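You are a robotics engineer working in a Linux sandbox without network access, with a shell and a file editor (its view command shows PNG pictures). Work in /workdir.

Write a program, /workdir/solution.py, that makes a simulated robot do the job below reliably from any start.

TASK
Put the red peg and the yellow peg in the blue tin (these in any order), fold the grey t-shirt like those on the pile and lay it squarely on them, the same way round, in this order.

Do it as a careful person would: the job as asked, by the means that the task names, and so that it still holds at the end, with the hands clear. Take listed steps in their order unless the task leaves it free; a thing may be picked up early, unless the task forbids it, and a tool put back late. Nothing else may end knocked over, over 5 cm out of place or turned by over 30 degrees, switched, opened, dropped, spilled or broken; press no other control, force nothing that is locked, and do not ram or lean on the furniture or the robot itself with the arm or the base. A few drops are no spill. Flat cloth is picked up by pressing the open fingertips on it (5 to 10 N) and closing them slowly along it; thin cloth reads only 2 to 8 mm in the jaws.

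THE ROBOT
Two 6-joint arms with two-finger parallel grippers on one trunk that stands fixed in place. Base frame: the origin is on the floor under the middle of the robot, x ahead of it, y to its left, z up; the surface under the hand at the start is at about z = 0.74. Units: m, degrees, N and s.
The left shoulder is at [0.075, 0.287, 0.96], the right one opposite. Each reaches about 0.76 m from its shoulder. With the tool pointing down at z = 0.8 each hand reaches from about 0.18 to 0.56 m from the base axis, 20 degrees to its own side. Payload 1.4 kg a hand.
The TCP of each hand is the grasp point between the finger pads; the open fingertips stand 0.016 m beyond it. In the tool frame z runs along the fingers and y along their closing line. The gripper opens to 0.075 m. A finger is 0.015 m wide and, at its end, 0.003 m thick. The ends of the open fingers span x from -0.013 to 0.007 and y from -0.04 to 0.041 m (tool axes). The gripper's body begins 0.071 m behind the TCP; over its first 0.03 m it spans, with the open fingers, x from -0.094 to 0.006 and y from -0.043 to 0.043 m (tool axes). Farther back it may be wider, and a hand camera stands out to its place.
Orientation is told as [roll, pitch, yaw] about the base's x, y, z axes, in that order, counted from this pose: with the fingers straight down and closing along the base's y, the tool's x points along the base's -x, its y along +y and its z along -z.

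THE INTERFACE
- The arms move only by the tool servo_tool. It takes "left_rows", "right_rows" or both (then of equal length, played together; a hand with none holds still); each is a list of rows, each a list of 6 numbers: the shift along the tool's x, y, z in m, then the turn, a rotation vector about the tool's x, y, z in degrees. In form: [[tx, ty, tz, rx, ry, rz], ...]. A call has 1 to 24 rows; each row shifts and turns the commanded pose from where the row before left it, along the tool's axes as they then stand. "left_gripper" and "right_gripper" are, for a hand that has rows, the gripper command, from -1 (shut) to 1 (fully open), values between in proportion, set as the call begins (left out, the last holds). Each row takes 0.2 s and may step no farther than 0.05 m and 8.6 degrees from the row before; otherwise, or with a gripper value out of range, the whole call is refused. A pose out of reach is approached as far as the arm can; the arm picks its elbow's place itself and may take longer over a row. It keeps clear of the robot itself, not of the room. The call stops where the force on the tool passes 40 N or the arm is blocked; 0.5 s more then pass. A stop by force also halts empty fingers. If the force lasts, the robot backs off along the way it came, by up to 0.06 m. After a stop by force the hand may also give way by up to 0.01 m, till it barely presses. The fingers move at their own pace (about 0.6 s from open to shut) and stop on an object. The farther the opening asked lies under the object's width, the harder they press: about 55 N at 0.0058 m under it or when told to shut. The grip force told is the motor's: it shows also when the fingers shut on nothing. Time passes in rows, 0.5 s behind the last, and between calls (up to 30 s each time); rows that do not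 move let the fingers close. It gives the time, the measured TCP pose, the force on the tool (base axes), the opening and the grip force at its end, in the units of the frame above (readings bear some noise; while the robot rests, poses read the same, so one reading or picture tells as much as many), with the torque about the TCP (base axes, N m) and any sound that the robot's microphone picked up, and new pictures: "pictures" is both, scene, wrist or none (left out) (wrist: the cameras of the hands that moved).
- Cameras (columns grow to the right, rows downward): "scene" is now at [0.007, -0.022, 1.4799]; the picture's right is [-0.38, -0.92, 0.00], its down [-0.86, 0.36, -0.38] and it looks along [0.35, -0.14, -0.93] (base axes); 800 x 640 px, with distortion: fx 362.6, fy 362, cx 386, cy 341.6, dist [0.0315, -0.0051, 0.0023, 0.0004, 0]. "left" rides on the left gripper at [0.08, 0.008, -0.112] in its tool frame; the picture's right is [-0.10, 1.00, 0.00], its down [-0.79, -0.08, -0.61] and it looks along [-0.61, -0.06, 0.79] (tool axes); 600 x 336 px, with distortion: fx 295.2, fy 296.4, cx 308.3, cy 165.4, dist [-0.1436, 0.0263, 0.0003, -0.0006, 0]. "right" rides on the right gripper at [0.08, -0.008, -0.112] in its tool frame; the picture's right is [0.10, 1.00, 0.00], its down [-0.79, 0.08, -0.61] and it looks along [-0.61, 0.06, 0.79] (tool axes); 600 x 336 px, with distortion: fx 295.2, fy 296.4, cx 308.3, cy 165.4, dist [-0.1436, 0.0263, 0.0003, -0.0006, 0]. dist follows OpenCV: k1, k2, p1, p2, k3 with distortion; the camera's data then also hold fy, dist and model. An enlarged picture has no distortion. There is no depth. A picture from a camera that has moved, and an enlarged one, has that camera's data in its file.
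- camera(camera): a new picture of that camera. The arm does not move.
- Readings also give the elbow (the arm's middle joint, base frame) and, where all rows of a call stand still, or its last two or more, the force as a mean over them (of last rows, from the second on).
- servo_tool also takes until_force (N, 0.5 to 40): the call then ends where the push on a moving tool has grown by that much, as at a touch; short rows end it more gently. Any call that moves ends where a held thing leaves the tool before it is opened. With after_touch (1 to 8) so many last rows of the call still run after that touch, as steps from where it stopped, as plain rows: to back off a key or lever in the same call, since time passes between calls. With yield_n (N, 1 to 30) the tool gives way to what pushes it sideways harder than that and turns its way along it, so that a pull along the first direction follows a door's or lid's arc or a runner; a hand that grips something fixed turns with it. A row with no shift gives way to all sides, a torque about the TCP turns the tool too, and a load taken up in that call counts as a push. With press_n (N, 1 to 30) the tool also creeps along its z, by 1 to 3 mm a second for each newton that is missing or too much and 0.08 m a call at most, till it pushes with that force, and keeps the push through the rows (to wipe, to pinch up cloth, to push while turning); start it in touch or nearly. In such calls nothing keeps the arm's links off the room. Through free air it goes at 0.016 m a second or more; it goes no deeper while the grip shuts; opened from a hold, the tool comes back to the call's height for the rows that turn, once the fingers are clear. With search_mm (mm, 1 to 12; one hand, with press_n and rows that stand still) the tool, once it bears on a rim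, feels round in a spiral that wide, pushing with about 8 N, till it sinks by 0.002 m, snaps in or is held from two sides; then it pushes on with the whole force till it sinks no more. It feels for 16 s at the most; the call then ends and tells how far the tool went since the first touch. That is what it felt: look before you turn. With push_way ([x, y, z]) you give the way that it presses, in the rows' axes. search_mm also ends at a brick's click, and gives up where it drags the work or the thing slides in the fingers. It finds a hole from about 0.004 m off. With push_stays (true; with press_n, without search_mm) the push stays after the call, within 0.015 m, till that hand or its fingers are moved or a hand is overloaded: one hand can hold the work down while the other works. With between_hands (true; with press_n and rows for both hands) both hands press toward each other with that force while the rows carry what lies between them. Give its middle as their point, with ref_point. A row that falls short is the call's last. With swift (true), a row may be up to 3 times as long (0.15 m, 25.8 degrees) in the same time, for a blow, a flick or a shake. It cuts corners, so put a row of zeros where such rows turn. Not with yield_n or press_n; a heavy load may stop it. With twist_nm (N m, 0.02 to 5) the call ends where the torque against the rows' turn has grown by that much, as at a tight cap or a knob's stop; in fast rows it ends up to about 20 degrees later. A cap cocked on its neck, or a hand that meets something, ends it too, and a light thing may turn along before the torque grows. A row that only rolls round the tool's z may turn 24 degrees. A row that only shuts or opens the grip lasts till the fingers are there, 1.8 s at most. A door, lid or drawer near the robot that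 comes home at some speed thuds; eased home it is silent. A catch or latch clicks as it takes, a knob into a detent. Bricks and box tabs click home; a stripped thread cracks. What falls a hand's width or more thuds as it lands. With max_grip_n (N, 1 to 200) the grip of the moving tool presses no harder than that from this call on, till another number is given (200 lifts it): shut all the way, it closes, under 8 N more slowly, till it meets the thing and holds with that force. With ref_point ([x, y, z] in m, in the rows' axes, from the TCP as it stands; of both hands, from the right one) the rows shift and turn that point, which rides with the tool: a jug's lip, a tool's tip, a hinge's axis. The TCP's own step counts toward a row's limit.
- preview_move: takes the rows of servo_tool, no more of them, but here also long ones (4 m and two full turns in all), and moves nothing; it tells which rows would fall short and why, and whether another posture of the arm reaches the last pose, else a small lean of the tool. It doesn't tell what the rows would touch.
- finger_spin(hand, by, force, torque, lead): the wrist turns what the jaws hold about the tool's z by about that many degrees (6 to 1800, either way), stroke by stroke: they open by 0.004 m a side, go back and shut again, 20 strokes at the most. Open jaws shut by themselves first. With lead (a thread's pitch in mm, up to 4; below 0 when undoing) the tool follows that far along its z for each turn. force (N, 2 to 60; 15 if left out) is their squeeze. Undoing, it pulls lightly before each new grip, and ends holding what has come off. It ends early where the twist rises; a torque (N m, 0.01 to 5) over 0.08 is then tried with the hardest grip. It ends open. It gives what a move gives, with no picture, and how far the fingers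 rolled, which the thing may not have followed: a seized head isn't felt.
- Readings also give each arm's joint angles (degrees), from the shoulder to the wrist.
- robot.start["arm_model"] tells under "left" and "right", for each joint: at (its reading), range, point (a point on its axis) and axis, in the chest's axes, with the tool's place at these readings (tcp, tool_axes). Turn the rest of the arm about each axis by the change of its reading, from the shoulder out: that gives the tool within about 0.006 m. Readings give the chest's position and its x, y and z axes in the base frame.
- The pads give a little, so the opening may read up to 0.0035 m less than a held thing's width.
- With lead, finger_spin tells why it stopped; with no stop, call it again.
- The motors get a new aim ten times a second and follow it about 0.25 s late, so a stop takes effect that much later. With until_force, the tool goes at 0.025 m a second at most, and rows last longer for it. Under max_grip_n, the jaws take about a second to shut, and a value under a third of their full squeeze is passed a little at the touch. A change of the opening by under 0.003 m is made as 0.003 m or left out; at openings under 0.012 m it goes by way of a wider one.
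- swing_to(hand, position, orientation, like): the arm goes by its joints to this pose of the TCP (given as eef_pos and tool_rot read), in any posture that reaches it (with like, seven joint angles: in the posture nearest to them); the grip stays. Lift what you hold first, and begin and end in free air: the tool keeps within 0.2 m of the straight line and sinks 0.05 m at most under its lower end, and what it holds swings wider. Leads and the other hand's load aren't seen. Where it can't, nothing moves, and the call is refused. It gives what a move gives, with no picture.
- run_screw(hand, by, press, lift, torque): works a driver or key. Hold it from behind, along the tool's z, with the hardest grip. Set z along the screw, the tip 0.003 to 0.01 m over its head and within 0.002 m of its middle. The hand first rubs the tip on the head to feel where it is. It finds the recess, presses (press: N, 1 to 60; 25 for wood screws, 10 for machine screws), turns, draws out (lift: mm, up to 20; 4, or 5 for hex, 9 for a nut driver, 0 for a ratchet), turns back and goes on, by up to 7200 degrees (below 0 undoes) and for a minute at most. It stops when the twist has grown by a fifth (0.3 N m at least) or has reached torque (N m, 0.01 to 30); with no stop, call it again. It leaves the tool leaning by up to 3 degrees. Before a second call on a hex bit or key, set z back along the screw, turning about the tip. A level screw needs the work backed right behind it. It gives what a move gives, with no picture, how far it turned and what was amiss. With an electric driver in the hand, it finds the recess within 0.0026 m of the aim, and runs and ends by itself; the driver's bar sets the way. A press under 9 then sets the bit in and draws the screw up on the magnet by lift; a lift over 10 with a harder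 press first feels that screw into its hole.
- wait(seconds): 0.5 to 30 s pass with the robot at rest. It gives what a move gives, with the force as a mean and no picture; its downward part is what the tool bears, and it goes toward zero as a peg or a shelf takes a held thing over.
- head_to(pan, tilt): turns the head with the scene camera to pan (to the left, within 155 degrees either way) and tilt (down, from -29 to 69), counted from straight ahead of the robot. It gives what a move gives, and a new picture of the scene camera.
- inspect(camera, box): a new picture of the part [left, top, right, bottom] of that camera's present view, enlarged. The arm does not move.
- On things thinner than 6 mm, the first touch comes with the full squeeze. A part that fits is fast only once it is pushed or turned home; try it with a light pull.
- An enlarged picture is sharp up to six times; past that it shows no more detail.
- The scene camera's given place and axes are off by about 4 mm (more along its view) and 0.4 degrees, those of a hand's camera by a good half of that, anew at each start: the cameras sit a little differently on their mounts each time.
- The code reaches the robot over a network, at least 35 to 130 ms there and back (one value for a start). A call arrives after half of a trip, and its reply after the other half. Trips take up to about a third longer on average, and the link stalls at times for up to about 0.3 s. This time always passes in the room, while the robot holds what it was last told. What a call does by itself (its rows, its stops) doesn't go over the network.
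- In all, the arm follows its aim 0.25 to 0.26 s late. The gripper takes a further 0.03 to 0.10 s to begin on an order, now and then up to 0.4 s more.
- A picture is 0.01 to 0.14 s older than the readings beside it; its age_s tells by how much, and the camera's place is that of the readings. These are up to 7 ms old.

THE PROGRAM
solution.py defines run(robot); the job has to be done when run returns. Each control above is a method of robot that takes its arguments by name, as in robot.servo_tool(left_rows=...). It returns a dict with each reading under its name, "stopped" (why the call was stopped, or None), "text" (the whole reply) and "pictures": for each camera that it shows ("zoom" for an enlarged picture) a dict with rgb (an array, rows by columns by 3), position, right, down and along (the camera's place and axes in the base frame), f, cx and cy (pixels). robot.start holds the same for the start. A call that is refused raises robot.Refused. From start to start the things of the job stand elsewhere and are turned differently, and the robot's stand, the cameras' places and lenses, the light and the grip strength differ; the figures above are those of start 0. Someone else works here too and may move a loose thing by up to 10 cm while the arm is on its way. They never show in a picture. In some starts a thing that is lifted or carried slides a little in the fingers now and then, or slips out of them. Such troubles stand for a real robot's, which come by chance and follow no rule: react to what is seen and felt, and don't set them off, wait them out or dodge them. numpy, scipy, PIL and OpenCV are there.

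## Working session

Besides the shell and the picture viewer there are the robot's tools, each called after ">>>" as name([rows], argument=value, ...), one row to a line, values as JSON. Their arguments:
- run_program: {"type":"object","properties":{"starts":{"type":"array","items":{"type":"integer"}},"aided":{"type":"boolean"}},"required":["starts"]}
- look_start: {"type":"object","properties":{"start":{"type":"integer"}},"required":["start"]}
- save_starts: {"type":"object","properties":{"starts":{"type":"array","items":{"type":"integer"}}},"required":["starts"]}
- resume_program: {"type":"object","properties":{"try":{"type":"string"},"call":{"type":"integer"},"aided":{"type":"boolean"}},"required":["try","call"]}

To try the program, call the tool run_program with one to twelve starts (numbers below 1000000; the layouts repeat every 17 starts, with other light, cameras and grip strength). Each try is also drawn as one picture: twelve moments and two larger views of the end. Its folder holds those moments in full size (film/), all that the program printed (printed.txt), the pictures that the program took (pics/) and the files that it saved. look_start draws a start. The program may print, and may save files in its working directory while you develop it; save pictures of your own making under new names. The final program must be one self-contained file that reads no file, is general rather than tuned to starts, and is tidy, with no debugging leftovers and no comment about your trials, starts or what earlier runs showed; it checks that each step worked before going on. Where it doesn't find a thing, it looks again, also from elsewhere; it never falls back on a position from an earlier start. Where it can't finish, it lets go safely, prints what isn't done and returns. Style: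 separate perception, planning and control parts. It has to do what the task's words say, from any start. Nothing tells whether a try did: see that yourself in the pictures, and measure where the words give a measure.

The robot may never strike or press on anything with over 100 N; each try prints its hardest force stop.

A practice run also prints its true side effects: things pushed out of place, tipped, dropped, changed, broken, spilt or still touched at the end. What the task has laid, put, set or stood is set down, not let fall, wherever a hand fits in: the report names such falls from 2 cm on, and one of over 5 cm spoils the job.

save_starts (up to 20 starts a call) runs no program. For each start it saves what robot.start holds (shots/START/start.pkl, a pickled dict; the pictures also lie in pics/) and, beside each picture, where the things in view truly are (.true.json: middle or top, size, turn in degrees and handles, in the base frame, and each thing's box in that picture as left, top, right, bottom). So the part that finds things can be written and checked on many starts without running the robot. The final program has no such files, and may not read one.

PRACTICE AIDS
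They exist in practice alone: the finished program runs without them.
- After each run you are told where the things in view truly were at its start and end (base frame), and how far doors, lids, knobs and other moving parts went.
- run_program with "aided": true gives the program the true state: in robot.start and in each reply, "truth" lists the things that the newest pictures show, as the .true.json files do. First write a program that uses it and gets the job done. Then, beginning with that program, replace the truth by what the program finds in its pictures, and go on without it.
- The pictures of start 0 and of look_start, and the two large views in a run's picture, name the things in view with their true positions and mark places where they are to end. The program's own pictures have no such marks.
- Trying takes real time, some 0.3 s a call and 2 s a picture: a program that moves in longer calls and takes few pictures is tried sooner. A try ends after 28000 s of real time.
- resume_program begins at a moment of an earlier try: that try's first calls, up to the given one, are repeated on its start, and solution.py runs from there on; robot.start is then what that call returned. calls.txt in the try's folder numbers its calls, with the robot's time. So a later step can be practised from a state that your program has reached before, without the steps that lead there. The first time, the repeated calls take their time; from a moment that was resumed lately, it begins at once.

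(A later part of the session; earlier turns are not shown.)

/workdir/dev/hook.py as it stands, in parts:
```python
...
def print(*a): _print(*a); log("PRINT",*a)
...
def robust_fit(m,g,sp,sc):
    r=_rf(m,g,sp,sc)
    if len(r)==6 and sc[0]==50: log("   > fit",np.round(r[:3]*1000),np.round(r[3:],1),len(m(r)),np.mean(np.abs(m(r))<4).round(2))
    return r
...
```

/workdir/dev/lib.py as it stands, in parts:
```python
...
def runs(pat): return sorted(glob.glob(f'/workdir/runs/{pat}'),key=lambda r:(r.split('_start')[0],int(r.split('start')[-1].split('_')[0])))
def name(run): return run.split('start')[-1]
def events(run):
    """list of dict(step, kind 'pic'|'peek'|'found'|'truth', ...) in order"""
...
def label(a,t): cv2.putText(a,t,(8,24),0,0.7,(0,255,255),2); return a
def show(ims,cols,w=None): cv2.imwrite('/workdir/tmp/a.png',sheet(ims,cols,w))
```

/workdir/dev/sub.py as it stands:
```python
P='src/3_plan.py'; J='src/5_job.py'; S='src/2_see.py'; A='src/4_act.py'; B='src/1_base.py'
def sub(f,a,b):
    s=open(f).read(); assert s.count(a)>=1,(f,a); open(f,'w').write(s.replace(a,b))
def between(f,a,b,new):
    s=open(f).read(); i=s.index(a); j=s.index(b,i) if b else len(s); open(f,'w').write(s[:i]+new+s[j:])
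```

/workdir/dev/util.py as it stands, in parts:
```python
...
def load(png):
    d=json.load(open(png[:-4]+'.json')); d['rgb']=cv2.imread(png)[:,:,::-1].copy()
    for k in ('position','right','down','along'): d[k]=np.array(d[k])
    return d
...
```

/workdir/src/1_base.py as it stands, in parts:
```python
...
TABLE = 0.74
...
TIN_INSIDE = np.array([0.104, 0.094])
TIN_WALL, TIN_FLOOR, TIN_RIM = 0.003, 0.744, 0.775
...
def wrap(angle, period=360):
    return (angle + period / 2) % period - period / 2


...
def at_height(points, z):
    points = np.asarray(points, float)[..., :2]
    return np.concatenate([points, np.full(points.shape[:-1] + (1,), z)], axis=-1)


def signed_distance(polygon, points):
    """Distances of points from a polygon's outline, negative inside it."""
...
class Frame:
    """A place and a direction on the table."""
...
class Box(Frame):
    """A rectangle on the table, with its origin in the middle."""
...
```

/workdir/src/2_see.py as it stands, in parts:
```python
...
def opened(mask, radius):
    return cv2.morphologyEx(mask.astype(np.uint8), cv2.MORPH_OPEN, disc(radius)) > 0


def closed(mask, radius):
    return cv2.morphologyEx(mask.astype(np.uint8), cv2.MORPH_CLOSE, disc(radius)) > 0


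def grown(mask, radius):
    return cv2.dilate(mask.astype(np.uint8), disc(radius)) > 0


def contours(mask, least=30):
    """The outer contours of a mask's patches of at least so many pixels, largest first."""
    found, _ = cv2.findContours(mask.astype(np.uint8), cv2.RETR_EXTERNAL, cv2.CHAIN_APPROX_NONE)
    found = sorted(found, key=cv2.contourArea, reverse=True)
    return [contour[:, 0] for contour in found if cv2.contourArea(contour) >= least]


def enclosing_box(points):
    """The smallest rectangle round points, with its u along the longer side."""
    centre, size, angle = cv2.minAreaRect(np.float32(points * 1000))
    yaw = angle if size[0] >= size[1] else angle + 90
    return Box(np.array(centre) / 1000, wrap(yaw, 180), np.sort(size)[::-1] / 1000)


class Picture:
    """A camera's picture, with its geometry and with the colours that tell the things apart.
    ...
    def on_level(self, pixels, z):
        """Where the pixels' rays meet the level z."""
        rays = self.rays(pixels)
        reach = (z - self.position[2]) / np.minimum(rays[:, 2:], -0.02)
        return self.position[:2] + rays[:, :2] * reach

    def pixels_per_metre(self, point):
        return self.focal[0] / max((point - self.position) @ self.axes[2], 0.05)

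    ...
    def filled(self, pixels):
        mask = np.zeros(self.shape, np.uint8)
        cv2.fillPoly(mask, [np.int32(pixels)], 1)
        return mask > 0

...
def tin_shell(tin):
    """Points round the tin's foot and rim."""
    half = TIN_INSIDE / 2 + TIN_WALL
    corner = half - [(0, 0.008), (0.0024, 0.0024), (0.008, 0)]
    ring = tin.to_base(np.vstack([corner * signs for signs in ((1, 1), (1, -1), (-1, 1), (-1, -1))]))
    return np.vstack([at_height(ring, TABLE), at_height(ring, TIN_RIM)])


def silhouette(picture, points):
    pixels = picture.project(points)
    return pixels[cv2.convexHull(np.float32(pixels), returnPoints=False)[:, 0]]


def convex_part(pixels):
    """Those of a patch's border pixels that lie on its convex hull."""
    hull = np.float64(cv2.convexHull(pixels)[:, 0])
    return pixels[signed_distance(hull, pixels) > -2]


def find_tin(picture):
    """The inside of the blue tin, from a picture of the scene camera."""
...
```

View /workdir/tmp/a.png

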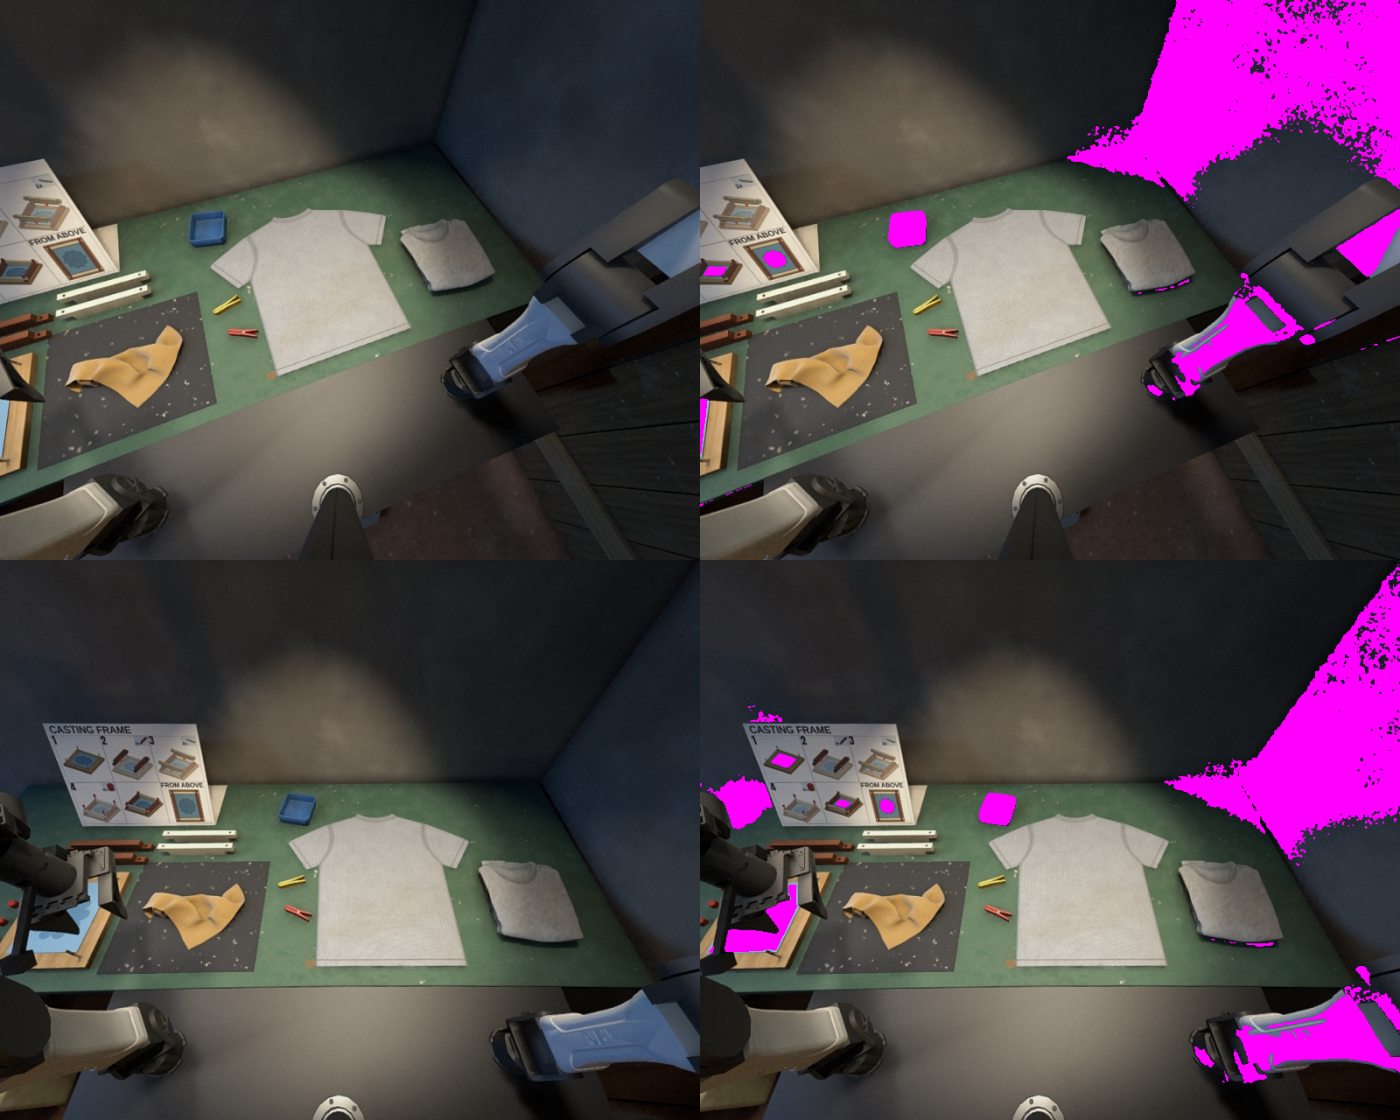

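```bash
cd /workdir && cat > dev/tinfit.py <<'E'
exec(open('/workdir/dev/lib.py').read())
def cands(picture):
    out=[]
    for contour in contours(closed(opened(picture.masks["blue"], 1), 2), least=150):
        rough = enclosing_box(picture.on_level(contour, (TABLE + TIN_RIM) / 2))
        ok=0.08 < rough.size[1] <= rough.size[0] < 0.19
        if not 0.06 < rough.size[1] <= rough.size[0] < 0.25: continue
        edge = convex_part(contour); conv=len(edge)/len(contour)
        edge = edge[::max(1, len(edge) // 100)]
        unit = picture.pixels_per_metre(at_height(rough.origin, TABLE))
        def misfit(place):
            return signed_distance(silhouette(picture, tin_shell(Frame(place[:2], place[2]))), edge) / unit
        b=max(((np.mean(np.exp(-(misfit(p) / 0.003) ** 2)),np.mean(np.exp(-(misfit(p) / 0.005) ** 2)),misfit(p).mean()*1000) for p in (robust_fit(misfit, [*rough.origin, yaw], [0.02, 0.02, 30], (0.006, 0.002)) for yaw in (-65, -20, 25, 70))))
        m=picture.filled(contour); ring=grown(m,0.015*unit)&~grown(m,0.005*unit)
        out.append(f"{rough.origin.round(2)} {rough.size.round(3)} {'' if ok else 'X'} sh {b[0]:.2f} {b[1]:.2f} bias {b[2]:.1f} conv {conv:.2f} ring {picture.table[ring].mean():.2f}")
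    return out
for r in runs(sys.argv[1]):
    for f in sorted(glob.glob(r+'/pics/00[2-5]_*.png')):
        if 'left' in f or 'right' in f: continue
        print(name(r),f[-13:-4],' | '.join(cands(Picture(load(f)))))
E
python dev/tinfit.py '043_start*' | cut -c1-250
```

```text
0 002_scene [0.63 0.17] [0.135 0.112]  sh 0.57 0.77 bias -2.3 conv 1.00 ring 1.00
0 /003_zoom [0.63 0.16] [0.134 0.112]  sh 0.72 0.88 bias -1.7 conv 1.00 ring 1.00
0 /004_zoom [0.63 0.16] [0.134 0.112]  sh 0.75 0.89 bias -1.6 conv 1.00 ring 1.00
0 /005_zoom [0.63 0.16] [0.134 0.113]  sh 0.68 0.86 bias -1.8 conv 1.00 ring 1.00
2 002_scene [0.76 0.13] [0.143 0.112]  sh 0.68 0.85 bias -1.7 conv 1.00 ring 1.00
2 /003_zoom [0.76 0.13] [0.141 0.113]  sh 0.86 0.95 bias -1.1 conv 1.00 ring 1.00
2 /004_zoom [0.76 0.13] [0.141 0.113]  sh 0.88 0.95 bias -1.0 conv 1.00 ring 1.00
2 /005_zoom [0.76 0.13] [0.144 0.114]  sh 0.78 0.90 bias -1.3 conv 0.99 ring 1.00
4 002_scene [0.62 0.17] [0.135 0.109]  sh 0.64 0.71 bias -2.8 conv 1.00 ring 1.00
4 /003_zoom [0.61 0.17] [0.134 0.109]  sh 0.68 0.85 bias -1.8 conv 1.00 ring 1.00
4 /004_zoom [0.61 0.17] [0.134 0.109]  sh 0.69 0.86 bias -1.8 conv 1.00 ring 1.00
4 /005_zoom [0.62 0.17] [0.134 0.109]  sh 0.62 0.81 bias -2.0 conv 1.00 ring 1.00
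5 002_scene [0.59 0.19] [0.134 0.111]  sh 0.64 0.83 bias -2.0 conv 1.00 ring 1.00 | [ 0.21 -1.07] [0.136 0.064] X sh 0.36 0.41 bias -14.7 conv 1.00 ring 0.00
5 /003_zoom [0.59 0.19] [0.134 0.112]  sh 0.81 0.92 bias -1.3 conv 1.00 ring 1.00
5 /004_zoom [0.59 0.19] [0.134 0.112]  sh 0.84 0.94 bias -1.2 conv 1.00 ring 1.00
5 /005_zoom [0.59 0.19] [0.134 0.112]  sh 0.75 0.89 bias -1.5 conv 1.00 ring 1.00
7 002_scene [0.69 0.08] [0.134 0.115]  sh 0.57 0.68 bias -2.5 conv 1.00 ring 1.00
7 /003_zoom [0.69 0.08] [0.133 0.115]  sh 0.66 0.85 bias -1.9 conv 1.00 ring 1.00
7 /004_zoom [0.69 0.08] [0.133 0.115]  sh 0.67 0.85 bias -1.8 conv 1.00 ring 0.99
7 /005_zoom [0.69 0.08] [0.134 0.115]  sh 0.61 0.81 bias -2.1 conv 1.00 ring 1.00
8 003_scene [0.8  0.16] [0.141 0.113]  sh 0.66 0.71 bias -2.7 conv 1.00 ring 1.00
8 /004_zoom [0.8  0.16] [0.142 0.111]  sh 0.71 0.87 bias -1.7 conv 1.00 ring 0.99
8 /005_zoom [0.8  0.16] [0.142 0.111]  sh 0.72 0.87 bias -1.6 conv 1.00 ring 0.99
12 003_scene [-0.18 -0.38] [0.247 0.175] X sh 0.32 0.36 bias 41.2 conv 0.29 ring 0.00 | [0.31 0.66] [0.196 0.073] X sh 0.13 0.19 bias -1.1 conv 0.93 ring 0.00 | [0.66 0.21] [0.13  0.117]  sh 0.58 0.69 bias -3.2 conv 1.00 ring 1.00 | [-0.13 -0.73] [0.
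12 /004_zoom [0.65 0.21] [0.13  0.119]  sh 0.58 0.80 bias -2.2 conv 1.00 ring 1.00
12 /005_zoom [0.65 0.21] [0.13  0.119]  sh 0.60 0.81 bias -2.1 conv 1.00 ring 1.00
17 002_scene [0.63 0.18] [0.135 0.114]  sh 0.63 0.82 bias -2.0 conv 1.00 ring 1.00
17 /003_zoom [0.63 0.17] [0.134 0.113]  sh 0.77 0.91 bias -1.5 conv 1.00 ring 1.00
17 /004_zoom [0.63 0.17] [0.134 0.113]  sh 0.80 0.92 bias -1.4 conv 0.99 ring 1.00
17 /005_zoom [0.63 0.18] [0.134 0.113]  sh 0.75 0.89 bias -1.6 conv 1.00 ring 1.00
22 002_scene [0.59 0.18] [0.134 0.11 ]  sh 0.59 0.69 bias -2.6 conv 1.00 ring 1.00
22 /003_zoom [0.59 0.18] [0.133 0.11 ]  sh 0.70 0.87 bias -1.8 conv 1.00 ring 1.00
22 /004_zoom [0.59 0.18] [0.133 0.11 ]  sh 0.73 0.88 bias -1.6 conv 1.00 ring 1.00
22 /005_zoom [0.59 0.18] [0.133 0.111]  sh 0.63 0.83 bias -2.0 conv 1.00 ring 1.00
24 002_scene [0.69 0.08] [0.136 0.115]  sh 0.60 0.79 bias -2.1 conv 1.00 ring 1.00
24 /003_zoom [0.69 0.08] [0.135 0.115]  sh 0.72 0.88 bias -1.7 conv 1.00 ring 0.99
24 /004_zoom [0.69 0.07] [0.135 0.115]  sh 0.75 0.90 bias -1.5 conv 1.00 ring 0.99
24 /005_zoom [0.69 0.08] [0.135 0.115]  sh 0.70 0.87 bias -1.7 conv 1.00 ring 1.00
36 002_scene [0.75 0.14] [0.14  0.111]  sh 0.51 0.72 bias -2.6 conv 1.00 ring 1.00
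36 003_scene [0.37 0.7 ] [0.182 0.138]  sh 0.58 0.66 bias 8.0 conv 0.59 ring 0.00 | [0.75 0.14] [0.139 0.111]  sh 0.54 0.74 bias -2.4 conv 1.00 ring 1.00 | [1.28 1.14] [0.124 0.073] X sh 0.38 0.48 bias -10.6 conv 0.77 ring 0.00
36 004_scene [0.75 0.14] [0.14  0.111]  sh 0.54 0.73 bias -2.5 conv 1.00 ring 1.00
36 /005_zoom [0.37 0.68] [0.191 0.1  ] X sh 0.62 0.64 bias 0.6 conv 0.47 ring 0.04
39 002_scene [0.59 0.19] [0.133 0.112]  sh 0.59 0.79 bias -2.2 conv 1.00 ring 1.00
39 /003_zoom [0.58 0.19] [0.133 0.111]  sh 0.75 0.89 bias -1.6 conv 1.00 ring 1.00
39 /004_zoom [0.58 0.19] [0.133 0.111]  sh 0.77 0.90 bias -1.5 conv 1.00 ring 1.00
39 /005_zoom [0.59 0.19] [0.133 0.112]  sh 0.69 0.86 bias -1.8 conv 1.00 ring 1.00
```

```bash
cd /workdir && python - <<'E'
exec(open('dev/sub.py').read())
between(S,'def find_tin(picture):','def peg_is_in_tin','''def find_tin(picture):
    """The inside of the blue tin, from a picture of the scene camera."""
    best, best_share = None, 0.55
    for contour in contours(closed(opened(picture.masks["blue"], 1), 2), least=150):
        rough = enclosing_box(picture.on_level(contour, (TABLE + TIN_RIM) / 2))
        if not 0.08 < rough.size[1] <= rough.size[0] < 0.19:
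            continue
        unit = picture.pixels_per_metre(at_height(rough.origin, TABLE))
        patch = picture.filled(contour)
        if picture.table[grown(patch, 0.015 * unit) & ~grown(patch, 0.005 * unit)].mean() < 0.4:
            continue
        edge = convex_part(contour)
        edge = edge[::max(1, len(edge) // 100)]

        def misfit(place):
            shell = silhouette(picture, tin_shell(Frame(place[:2], place[2])))
            return signed_distance(shell, edge) / unit + 0.002      # its colour fades before its edge

        for yaw in (-65, -20, 25, 70):
            place = robust_fit(misfit, [*rough.origin, yaw], [0.02, 0.02, 30], (0.006, 0.002))
            share = np.mean(np.exp(-(misfit(place) / 0.004) ** 2))
            if share > best_share:
                best, best_share = Box(place[:2], wrap(place[2], 180), TIN_INSIDE), share
    return best


''')
E
python dev/stages.py '043_start*' 0.28 0.0018 3:0 4:0 8
```

```text
(no output)
```

View /workdir/tmp/a.png

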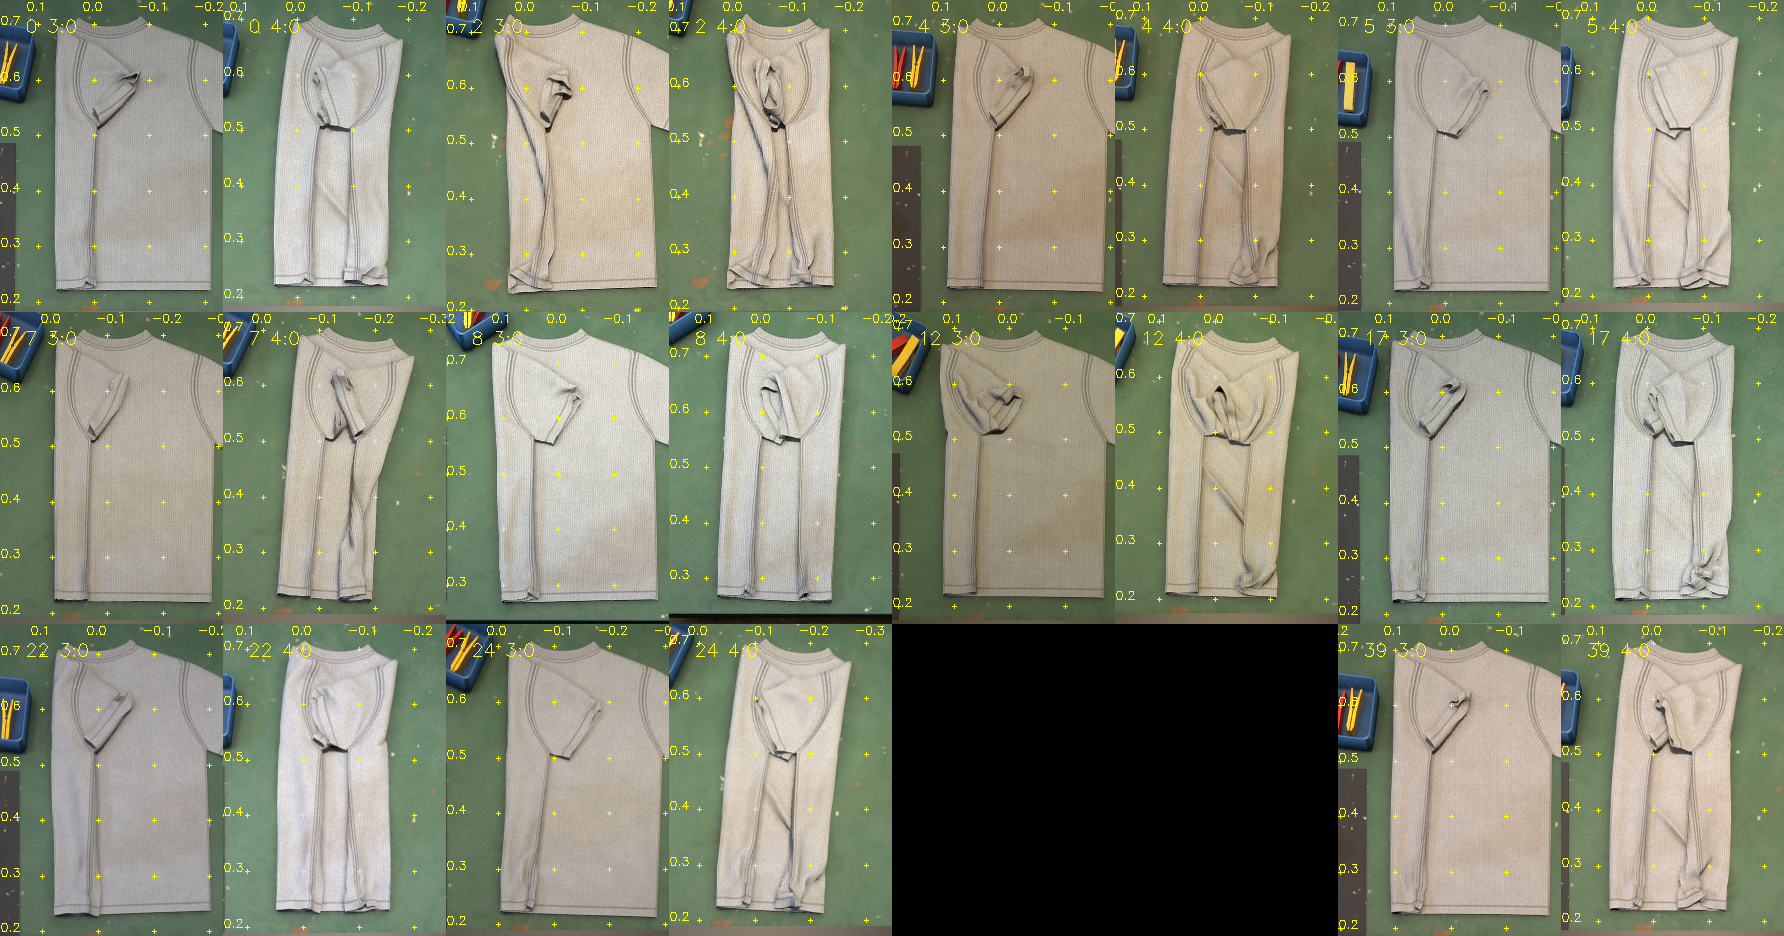

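```bash
cd /workdir && for s in 0 2 7 8 4 17; do echo "--- $s"; awk '/^== 2/,/^== 4/' runs/043_start$s/log.txt | grep -E "^==|> (find_l|find_h|drag|pinched|fit|plan_w)|PRINT" | cut -c1-170 | sed 's/array//g'; done
```

```text
--- 0
== 2 fold the shirt's left side in; after call 45; tin=Box([0.6259 0.1629],-11.0,[0.104 0.094]) shirt=None bundle=None pile=None
   > plan_work_place: Frame([ 0.23 -0.03],0.0)
   > fit [-3. -7. -2.] [-1.9 -0.1 -2.8] 94 0.98
   > fit [  1. -10.  -1.] [ 1.1 -0.1 -2.4] 93 0.99
   > pinched_spots: {'right': ([0.03 , 0.156]), 'left': ([0.3708, 0.2518])}
   > pinched_spots: {'right': ([0.03 , 0.156]), 'left': ([0.3708, 0.2518])}
   > find_lifted_shirt: Frame([ 0.2252 -0.0298],-0.5)
   > dragged_spots: {'right': ([0.0325, 0.1584]), 'left': ([0.3717, 0.2495])}
   > find_held_fold: (Frame([ 0.2224 -0.0302],-0.0), [0.1036 0.1149])
   > find_held_fold: (Frame([ 0.2227 -0.03  ],-0.1), [0.0998 0.1024])
== 3 fold its right side in; after call 75; tin=Box([0.6259 0.1629],-11.0,[0.104 0.094]) shirt=Frame([ 0.2252 -0.0298],-0.5) bundle=None pile=None
   > find_half_folded_shirt: (Frame([ 0.2235 -0.0316],0.0), Outline(area 0.1445), [0.1032 0.1012])
   > fit [-2.  3. -4.] [ 1.8 -0.9 -3.5] 215 1.0
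   > fit [-7. -1.  0.] [ 0.  -0.3 -3.6] 134 0.87
   > pinched_spots: {'left': ([ 0.046 , -0.1672]), 'right': ([ 0.3737, -0.2518])}
   > pinched_spots: {'left': ([ 0.046 , -0.1672]), 'right': ([ 0.3737, -0.2518])}
   > find_lifted_shirt: Frame([ 0.2195 -0.0592],-2.0)
   > dragged_spots: {'left': ([ 0.0457, -0.1666]), 'right': ([ 0.376 , -0.2351])}
   > find_held_fold: (Frame([ 0.2192 -0.0567],-2.6), [0.1023 0.1144])
   > find_held_fold: (Frame([ 0.2199 -0.0569],-2.5), [0.1025 0.0942])
== 4 fold its shoulders over; after call 108; tin=Box([0.6259 0.1629],-11.0,[0.104 0.094]) shirt=Frame([ 0.2195 -0.0592],-2.0) bundle=Box([ 0.452  -0.0616],0.0,[0.477 0.2
--- 2
== 2 fold the shirt's left side in; after call 45; tin=Box([0.7579 0.1259],-12.8,[0.104 0.094]) shirt=None bundle=None pile=None
   > plan_work_place: Frame([ 0.23  -0.045],0.0)
   > fit [ 0. -2. -0.] [-0.7  0.   0.7] 22 0.0
   > fit [ 8. -2.  0.] [ 1.3  0.3 -0.3] 100 0.88
   > pinched_spots: {'right': ([0.0301, 0.156 ]), 'left': ([0.3708, 0.2518])}
   > pinched_spots: {'right': ([0.0301, 0.156 ]), 'left': ([0.3708, 0.2518])}
   > find_lifted_shirt: Frame([ 0.2391 -0.0593],1.4)
   > dragged_spots: {'right': ([0.0301, 0.1739]), 'left': ([0.3698, 0.2525])}
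   > find_held_fold: (Frame([ 0.236  -0.0532],2.0), [0.0849 0.0761])
== 3 fold its right side in; after call 71; tin=Box([0.7579 0.1259],-12.8,[0.104 0.094]) shirt=Frame([ 0.2391 -0.0593],1.4) bundle=None pile=None
   > find_half_folded_shirt: (Frame([ 0.2377 -0.0552],2.6), Outline(area 0.1363), [0.0848 0.0764])
   > fit [  2.  11. -20.] [ 2.9  0.2 -0.8] 217 0.88
   > fit [ 0.  0. -3.] [-1.5  2.3 -0.3] 130 0.6
   > pinched_spots: {'left': ([ 0.0451, -0.1652]), 'right': ([ 0.3745, -0.2516])}
   > pinched_spots: {'left': ([ 0.0451, -0.1652]), 'right': ([ 0.3745, -0.2516])}
   > find_lifted_shirt: Frame([ 0.2373 -0.0749],-0.1)
   > dragged_spots: {'left': ([ 0.0432, -0.1683]), 'right': ([ 0.377 , -0.2395])}
   > find_held_fold: (Frame([ 0.2374 -0.0742],0.1), [0.1066 0.0961])
== 4 fold its shoulders over; after call 99; tin=Box([0.7579 0.1259],-12.8,[0.104 0.094]) shirt=Frame([ 0.2373 -0.0749],-0.1) bundle=Box([ 0.4674 -0.0749],2.6,[0.477 0.20
--- 7
== 2 fold the shirt's left side in; after call 46; tin=Box([0.6855 0.0784],-23.4,[0.104 0.094]) shirt=None bundle=None pile=None
   > plan_work_place: Frame([ 0.23  -0.115],0.0)
   > fit [ 7. -1. -0.] [-0.9 -1.2  0. ] 109 0.72
   > fit [-2. -6. -1.] [-1.9  0.8  2.8] 101 0.97
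   > pinched_spots: {'right': ([0.0301, 0.156 ]), 'left': ([0.3708, 0.2518])}
   > pinched_spots: {'right': ([0.0301, 0.156 ]), 'left': ([0.3708, 0.2518])}
   > find_lifted_shirt: Frame([ 0.2236 -0.1054],-0.4)
   > dragged_spots: {'right': ([0.0339, 0.1487]), 'left': ([0.372, 0.241])}
   > find_held_fold: (Frame([ 0.2213 -0.1064],-0.2), [0.1029 0.1049])
== 3 fold its right side in; after call 72; tin=Box([0.6855 0.0784],-23.4,[0.104 0.094]) shirt=Frame([ 0.2236 -0.1054],-0.4) bundle=None pile=None
   > find_half_folded_shirt: (Frame([ 0.2219 -0.1068],-0.9), Outline(area 0.1460), [0.1049 0.1094])
   > fit [ -5.   6. -10.] [1.  1.9 1.5] 167 1.0
   > fit [-1.  7. -0.] [-2.7  1.  -0.4] 132 0.69
   > pinched_spots: {'left': ([ 0.0467, -0.1698]), 'right': ([ 0.3735, -0.2519])}
   > pinched_spots: {'left': ([ 0.0467, -0.1698]), 'right': ([ 0.3735, -0.2519])}
   > find_lifted_shirt: Frame([ 0.2172 -0.1318],-4.1)
   > dragged_spots: {'left': ([ 0.0476, -0.1676]), 'right': ([ 0.3768, -0.2321])}
   > find_held_fold: (Frame([ 0.2139 -0.1268],-5.2), [0.0612 0.1185])
   > find_held_fold: (Frame([ 0.2143 -0.1268],-5.2), [0.0645 0.1009])
== 4 fold its shoulders over; after call 103; tin=Box([0.6855 0.0784],-23.4,[0.104 0.094]) shirt=Frame([ 0.2172 -0.1318],-4.1) bundle=Box([ 0.4499 -0.1404],-0.9,[0.477 0.
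--- 8
== 2 fold the shirt's left side in; after call 48; tin=Box([0.7961 0.1596],31.7,[0.104 0.094]) shirt=None bundle=None pile=None
   > plan_work_place: Frame([0.2632 0.    ],0.0)
   > fit [ 5. -4. -0.] [-0.8 -0.9  1.7] 131 0.99
   > fit [ 2. -0. -5.] [2.3 3.  2.5] 127 0.98
   > pinched_spots: {'right': ([0.0301, 0.156 ]), 'left': ([0.3708, 0.2518])}
   > pinched_spots: {'right': ([0.0301, 0.156 ]), 'left': ([0.3708, 0.2518])}
   > find_lifted_shirt: Frame([0.2724 0.0034],0.9)
   > dragged_spots: {'right': ([0.0279, 0.1548]), 'left': ([0.3662, 0.2385])}
   > find_held_fold: (Frame([0.2699 0.0024],1.7), [0.1111 0.123 ])
   > find_held_fold: (Frame([0.2703 0.0027],1.3), [0.1002 0.106 ])
== 3 fold its right side in; after call 77; tin=Box([0.7961 0.1596],31.7,[0.104 0.094]) shirt=Frame([0.2724 0.0034],0.9) bundle=None pile=None
   > find_half_folded_shirt: (Frame([0.2713 0.0017],1.3), Outline(area 0.1454), [0.1025 0.1092])
   > fit [ 6. 18. -6.] [ 5.  -0.6  1.8] 204 1.0
   > fit [-3.  5.  0.] [-3.3  1.2  0.5] 143 0.77
   > pinched_spots: {'left': ([ 0.0433, -0.1624]), 'right': ([ 0.3741, -0.2517])}
   > pinched_spots: {'left': ([ 0.0433, -0.1624]), 'right': ([ 0.3741, -0.2517])}
PRINT While trying to fold its right side in: the shirt slipped out of the left hand.
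   > find_half_folded_shirt: (Frame([ 0.2715 -0.0092],2.1), Outline(area 0.1441), [0.105  0.1057])
   > fit [ 6. 17. -4.] [ 5.6 -0.1  1.8] 211 1.0
   > fit [-2. 10. -1.] [-3.2  0.6 -0.4] 143 0.93
   > pinched_spots: {'left': ([ 0.0434, -0.1626]), 'right': ([ 0.3743, -0.2516])}
   > pinched_spots: {'left': ([ 0.0434, -0.1626]), 'right': ([ 0.3743, -0.2516])}
   > find_lifted_shirt: Frame([ 0.269  -0.0334],-0.5)
   > dragged_spots: {'left': ([ 0.0435, -0.1628]), 'right': ([ 0.3769, -0.2364])}
   > find_held_fold: (Frame([ 0.2619 -0.0216],-3.0), [0.1011 0.1049])
== 4 fold its shoulders over; after call 133; tin=Box([0.7961 0.1596],31.7,[0.104 0.094]) shirt=Frame([ 0.269  -0.0334],-0.5) bundle=Box([ 0.501  -0.0307],2.1,[0.477 0.20
--- 4
== 2 fold the shirt's left side in; after call 43; tin=Box([0.6142 0.1646],-3.6,[0.104 0.094]) shirt=None bundle=None pile=None
   > plan_work_place: Frame([ 0.23 -0.02],0.0)
   > fit [-2. -3. -0.] [-0.3  0.   0.3] 92 0.99
   > fit [-2. -9. -2.] [-1.3  1.1  1.3] 91 0.95
   > pinched_spots: {'right': ([0.0299, 0.156 ]), 'left': ([0.3707, 0.2519])}
   > pinched_spots: {'right': ([0.0299, 0.156 ]), 'left': ([0.3707, 0.2519])}
   > find_lifted_shirt: Frame([ 0.226  -0.0056],-1.8)
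   > dragged_spots: {'right': ([0.0313, 0.1455]), 'left': ([0.3687, 0.2444])}
   > find_held_fold: (Frame([ 0.223  -0.0063],-1.0), [0.1019 0.096 ])
== 3 fold its right side in; after call 71; tin=Box([0.6142 0.1646],-3.6,[0.104 0.094]) shirt=Frame([ 0.226  -0.0056],-1.8) bundle=None pile=None
   > find_half_folded_shirt: (Frame([ 0.2239 -0.0076],-1.2), Outline(area 0.1428), [0.1043 0.0966])
   > fit [-9.  3.  0.] [ 1.7 -0.5  1.2] 221 1.0
   > fit [-2.  0.  1.] [-0.7 -0.3 -0.3] 135 0.79
   > pinched_spots: {'left': ([ 0.0459, -0.1669]), 'right': ([ 0.3734, -0.2519])}
   > pinched_spots: {'left': ([ 0.0459, -0.1669]), 'right': ([ 0.3734, -0.2519])}
   > find_lifted_shirt: Frame([ 0.2156 -0.0339],-2.8)
   > dragged_spots: {'left': ([ 0.0461, -0.1664]), 'right': ([ 0.3757, -0.2417])}
   > find_held_fold: (Frame([ 0.2175 -0.0342],-3.0), [0.1039 0.1028])
== 4 fold its shoulders over; after call 98; tin=Box([0.6142 0.1646],-3.6,[0.104 0.094]) shirt=Frame([ 0.2156 -0.0339],-2.8) bundle=Box([ 0.4517 -0.0423],-1.2,[0.477 0.20
--- 17
== 2 fold the shirt's left side in; after call 45; tin=Box([0.6253 0.1733],-11.1,[0.104 0.094]) shirt=None bundle=None pile=None
   > plan_work_place: Frame([ 0.23 -0.02],0.0)
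   > fit [ 0. -2.  1.] [-0.5 -0.2 -2.5] 93 0.98
   > fit [ 8. -6.  1.] [ 0.9 -0.1 -1.9] 96 0.96
   > pinched_spots: {'right': ([0.0299, 0.156 ]), 'left': ([0.3706, 0.2519])}
   > pinched_spots: {'right': ([0.0299, 0.156 ]), 'left': ([0.3706, 0.2519])}
   > find_lifted_shirt: Frame([ 0.2263 -0.009 ],-0.6)
   > dragged_spots: {'right': ([0.0324, 0.1482]), 'left': ([0.37  , 0.2402])}
   > find_held_fold: (Frame([ 0.2223 -0.0112],0.2), [0.1056 0.1068])
== 3 fold its right side in; after call 73; tin=Box([0.6253 0.1733],-11.1,[0.104 0.094]) shirt=Frame([ 0.2263 -0.009 ],-0.6) bundle=None pile=None
   > find_half_folded_shirt: (Frame([ 0.2234 -0.0128],0.3), Outline(area 0.1464), [0.108  0.1062])
   > fit [-0.  2. -1.] [ 1.9 -0.6 -3. ] 226 1.0
   > fit [5. 9. 1.] [-0.  -0.7 -1.9] 132 0.68
   > pinched_spots: {'left': ([ 0.0454, -0.1659]), 'right': ([ 0.3738, -0.2518])}
   > pinched_spots: {'left': ([ 0.0454, -0.1659]), 'right': ([ 0.3738, -0.2518])}
   > find_lifted_shirt: Frame([ 0.2117 -0.0451],-0.2)
   > dragged_spots: {'left': ([ 0.0473, -0.1613]), 'right': ([ 0.3763, -0.2416])}
   > find_held_fold: (Frame([ 0.2122 -0.0433],-0.7), [0.1016 0.1104])
   > find_held_fold: (Frame([ 0.2125 -0.0431],-0.8), [0.1017 0.1082])
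== 4 fold its shoulders over; after call 103; tin=Box([0.6253 0.1733],-11.1,[0.104 0.094]) shirt=Frame([ 0.2117 -0.0451],-0.2) bundle=Box([ 0.4521 -0.0417],0.3,[0.477 0.2
```

```bash
cd /workdir && rm -rf tmp/043_36 && mv runs/043_start36 tmp/043_36 && python dev/stages.py '043_start*' 0.19 0.00125 5:0 7:0 end:0 6
```

```text
(no output)
```

View /workdir/tmp/a.png

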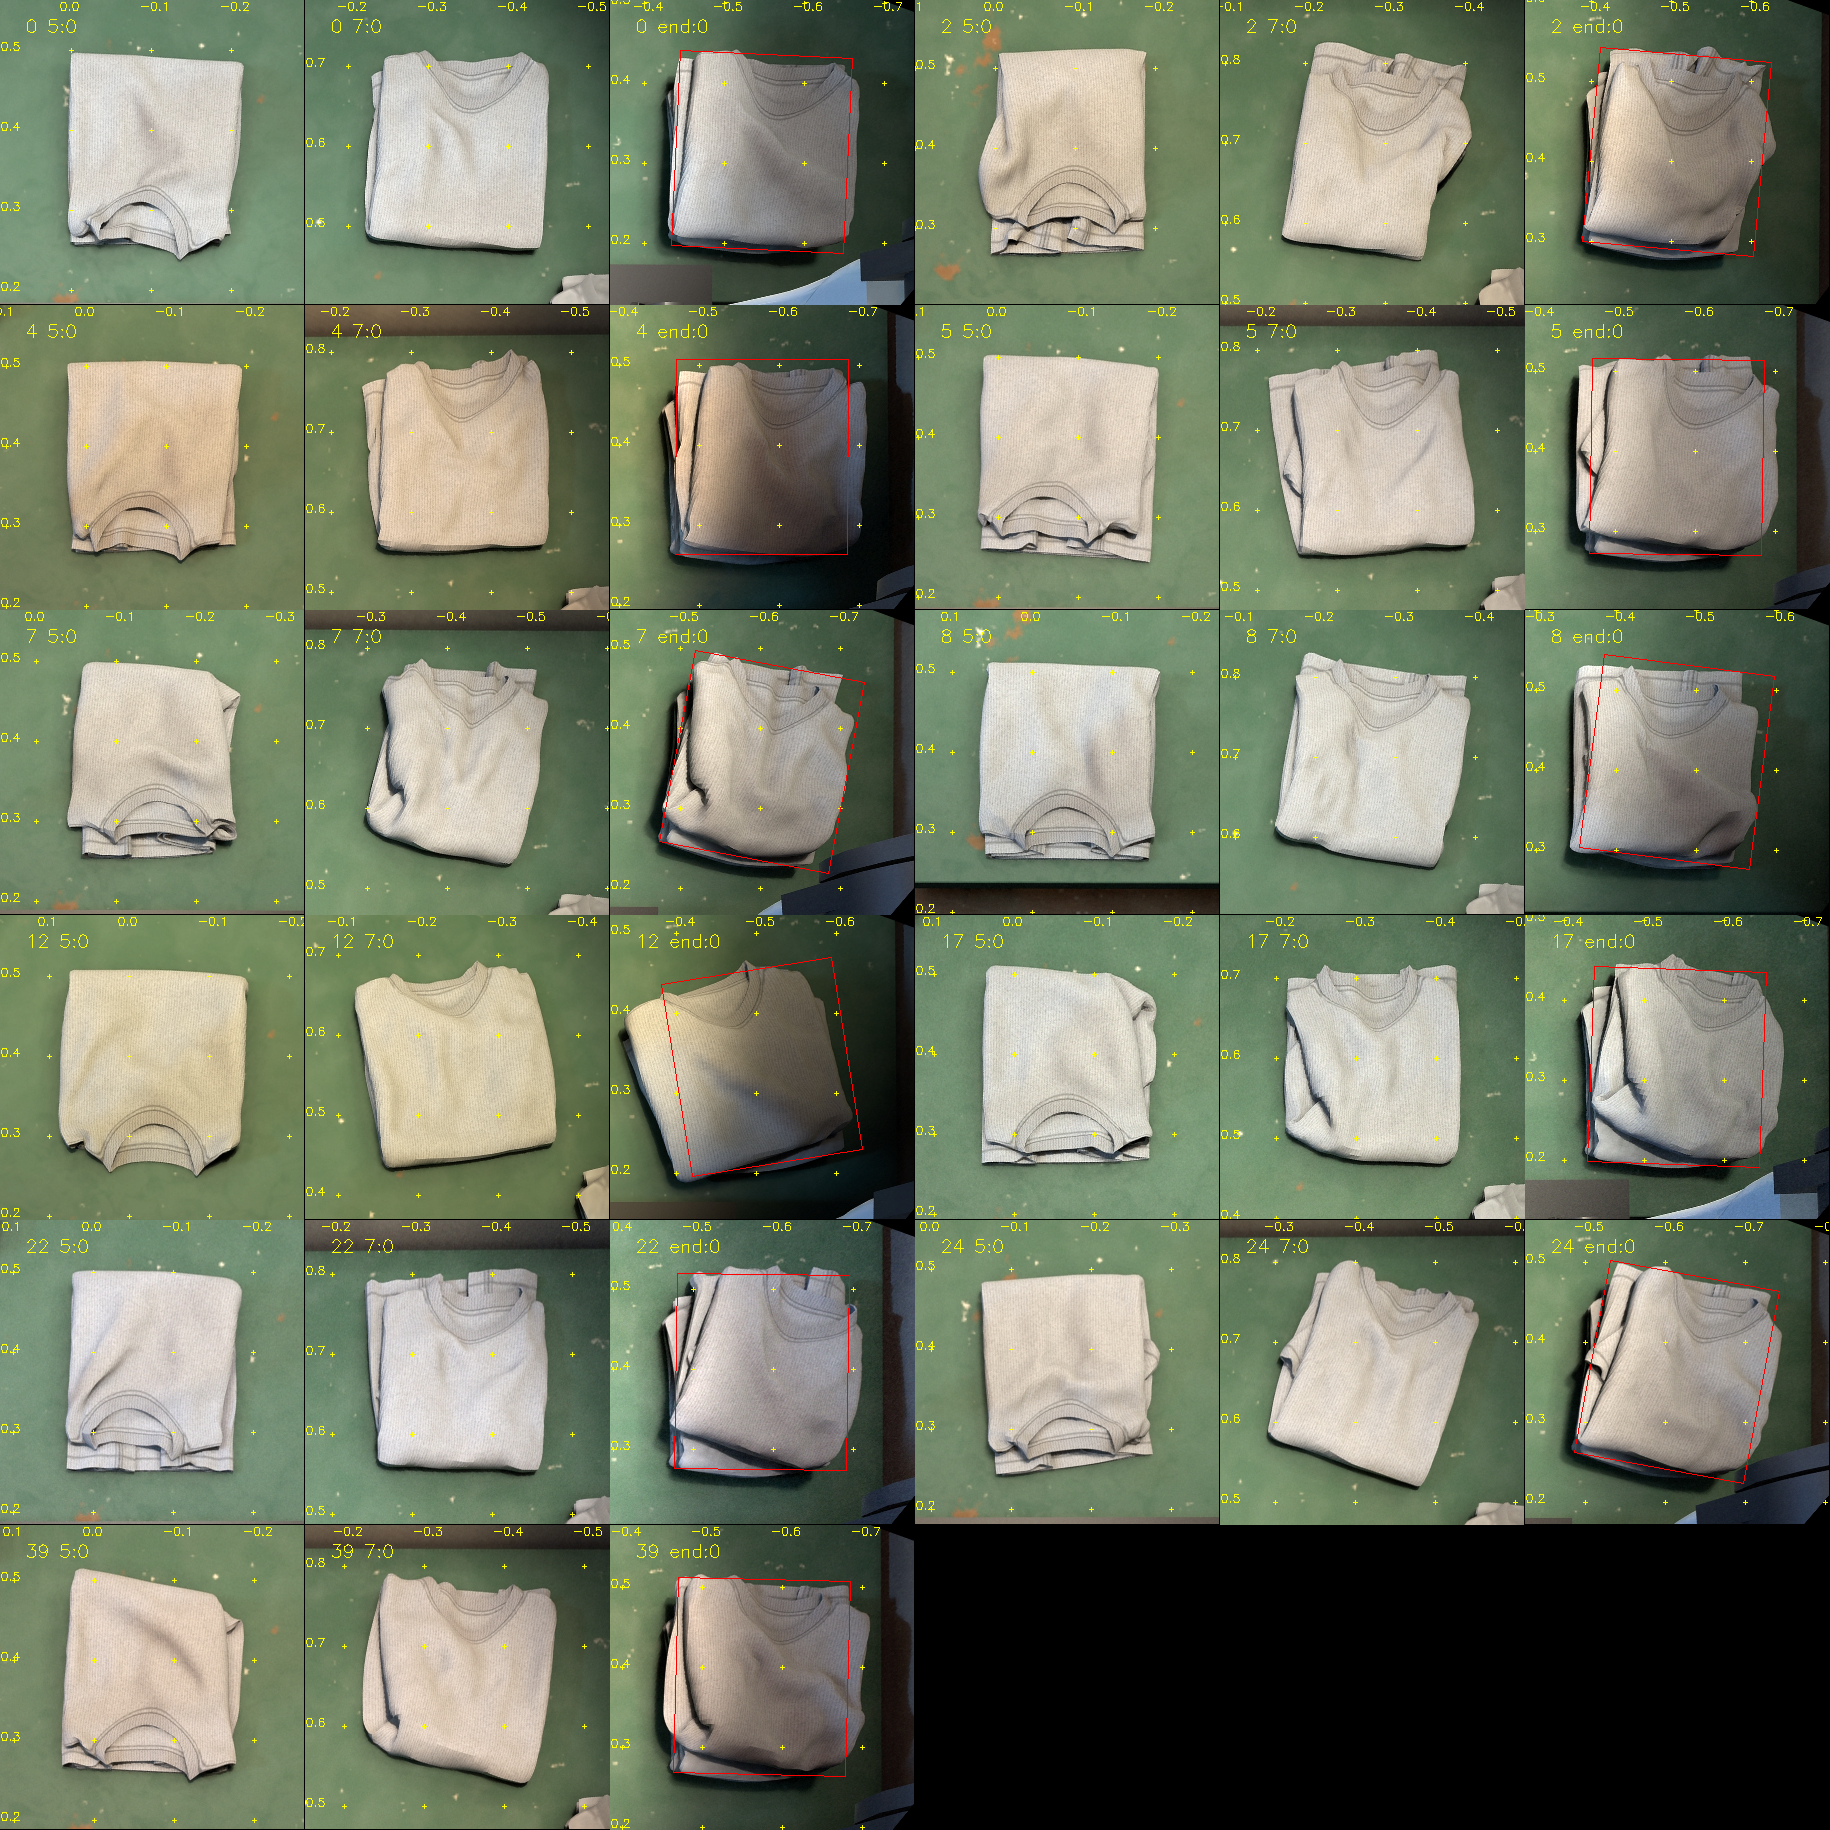

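```bash
cd /workdir && cat dev/hang.py | head -30; python - <<'E'
exec(open('/workdir/dev/lib.py').read())
ims=[]
for r in runs('043_start*'):
    for e in events(r):
        if any(f.startswith('find_hem') for f in e['found']):
            ims.append(label(cv2.imread(e['file']),name(r)))
print(ims[0].shape)
show(ims,4,440)
E
```

```text
import sys,re; sys.path.insert(0,'/workdir/dev')
from util import *
ims=[]
for run in sorted(glob.glob(f'/workdir/runs/{sys.argv[1]}'),key=lambda r:int(r.split('start')[-1])):
    files=sorted(glob.glob(run+'/pics/*zoom.png')); L=open(run+'/log.txt').read().split('\n'); k=0
    for n,l in enumerate(L):
        if 'pic:zoom' in l:
            if 'find_hem' in ' '.join(L[n+1:n+3]):
                i=cv2.imread(files[k]); i=np.uint8(np.clip(i*(235./np.percentile(i,99)),0,255)); cv2.putText(i,run.split('start')[-1],(5,50),0,2,(0,0,255),3); ims.append(i)
            k+=1
cv2.imwrite('/workdir/tmp/a.png',sheet(ims,6,300))
(640, 800, 3)
```

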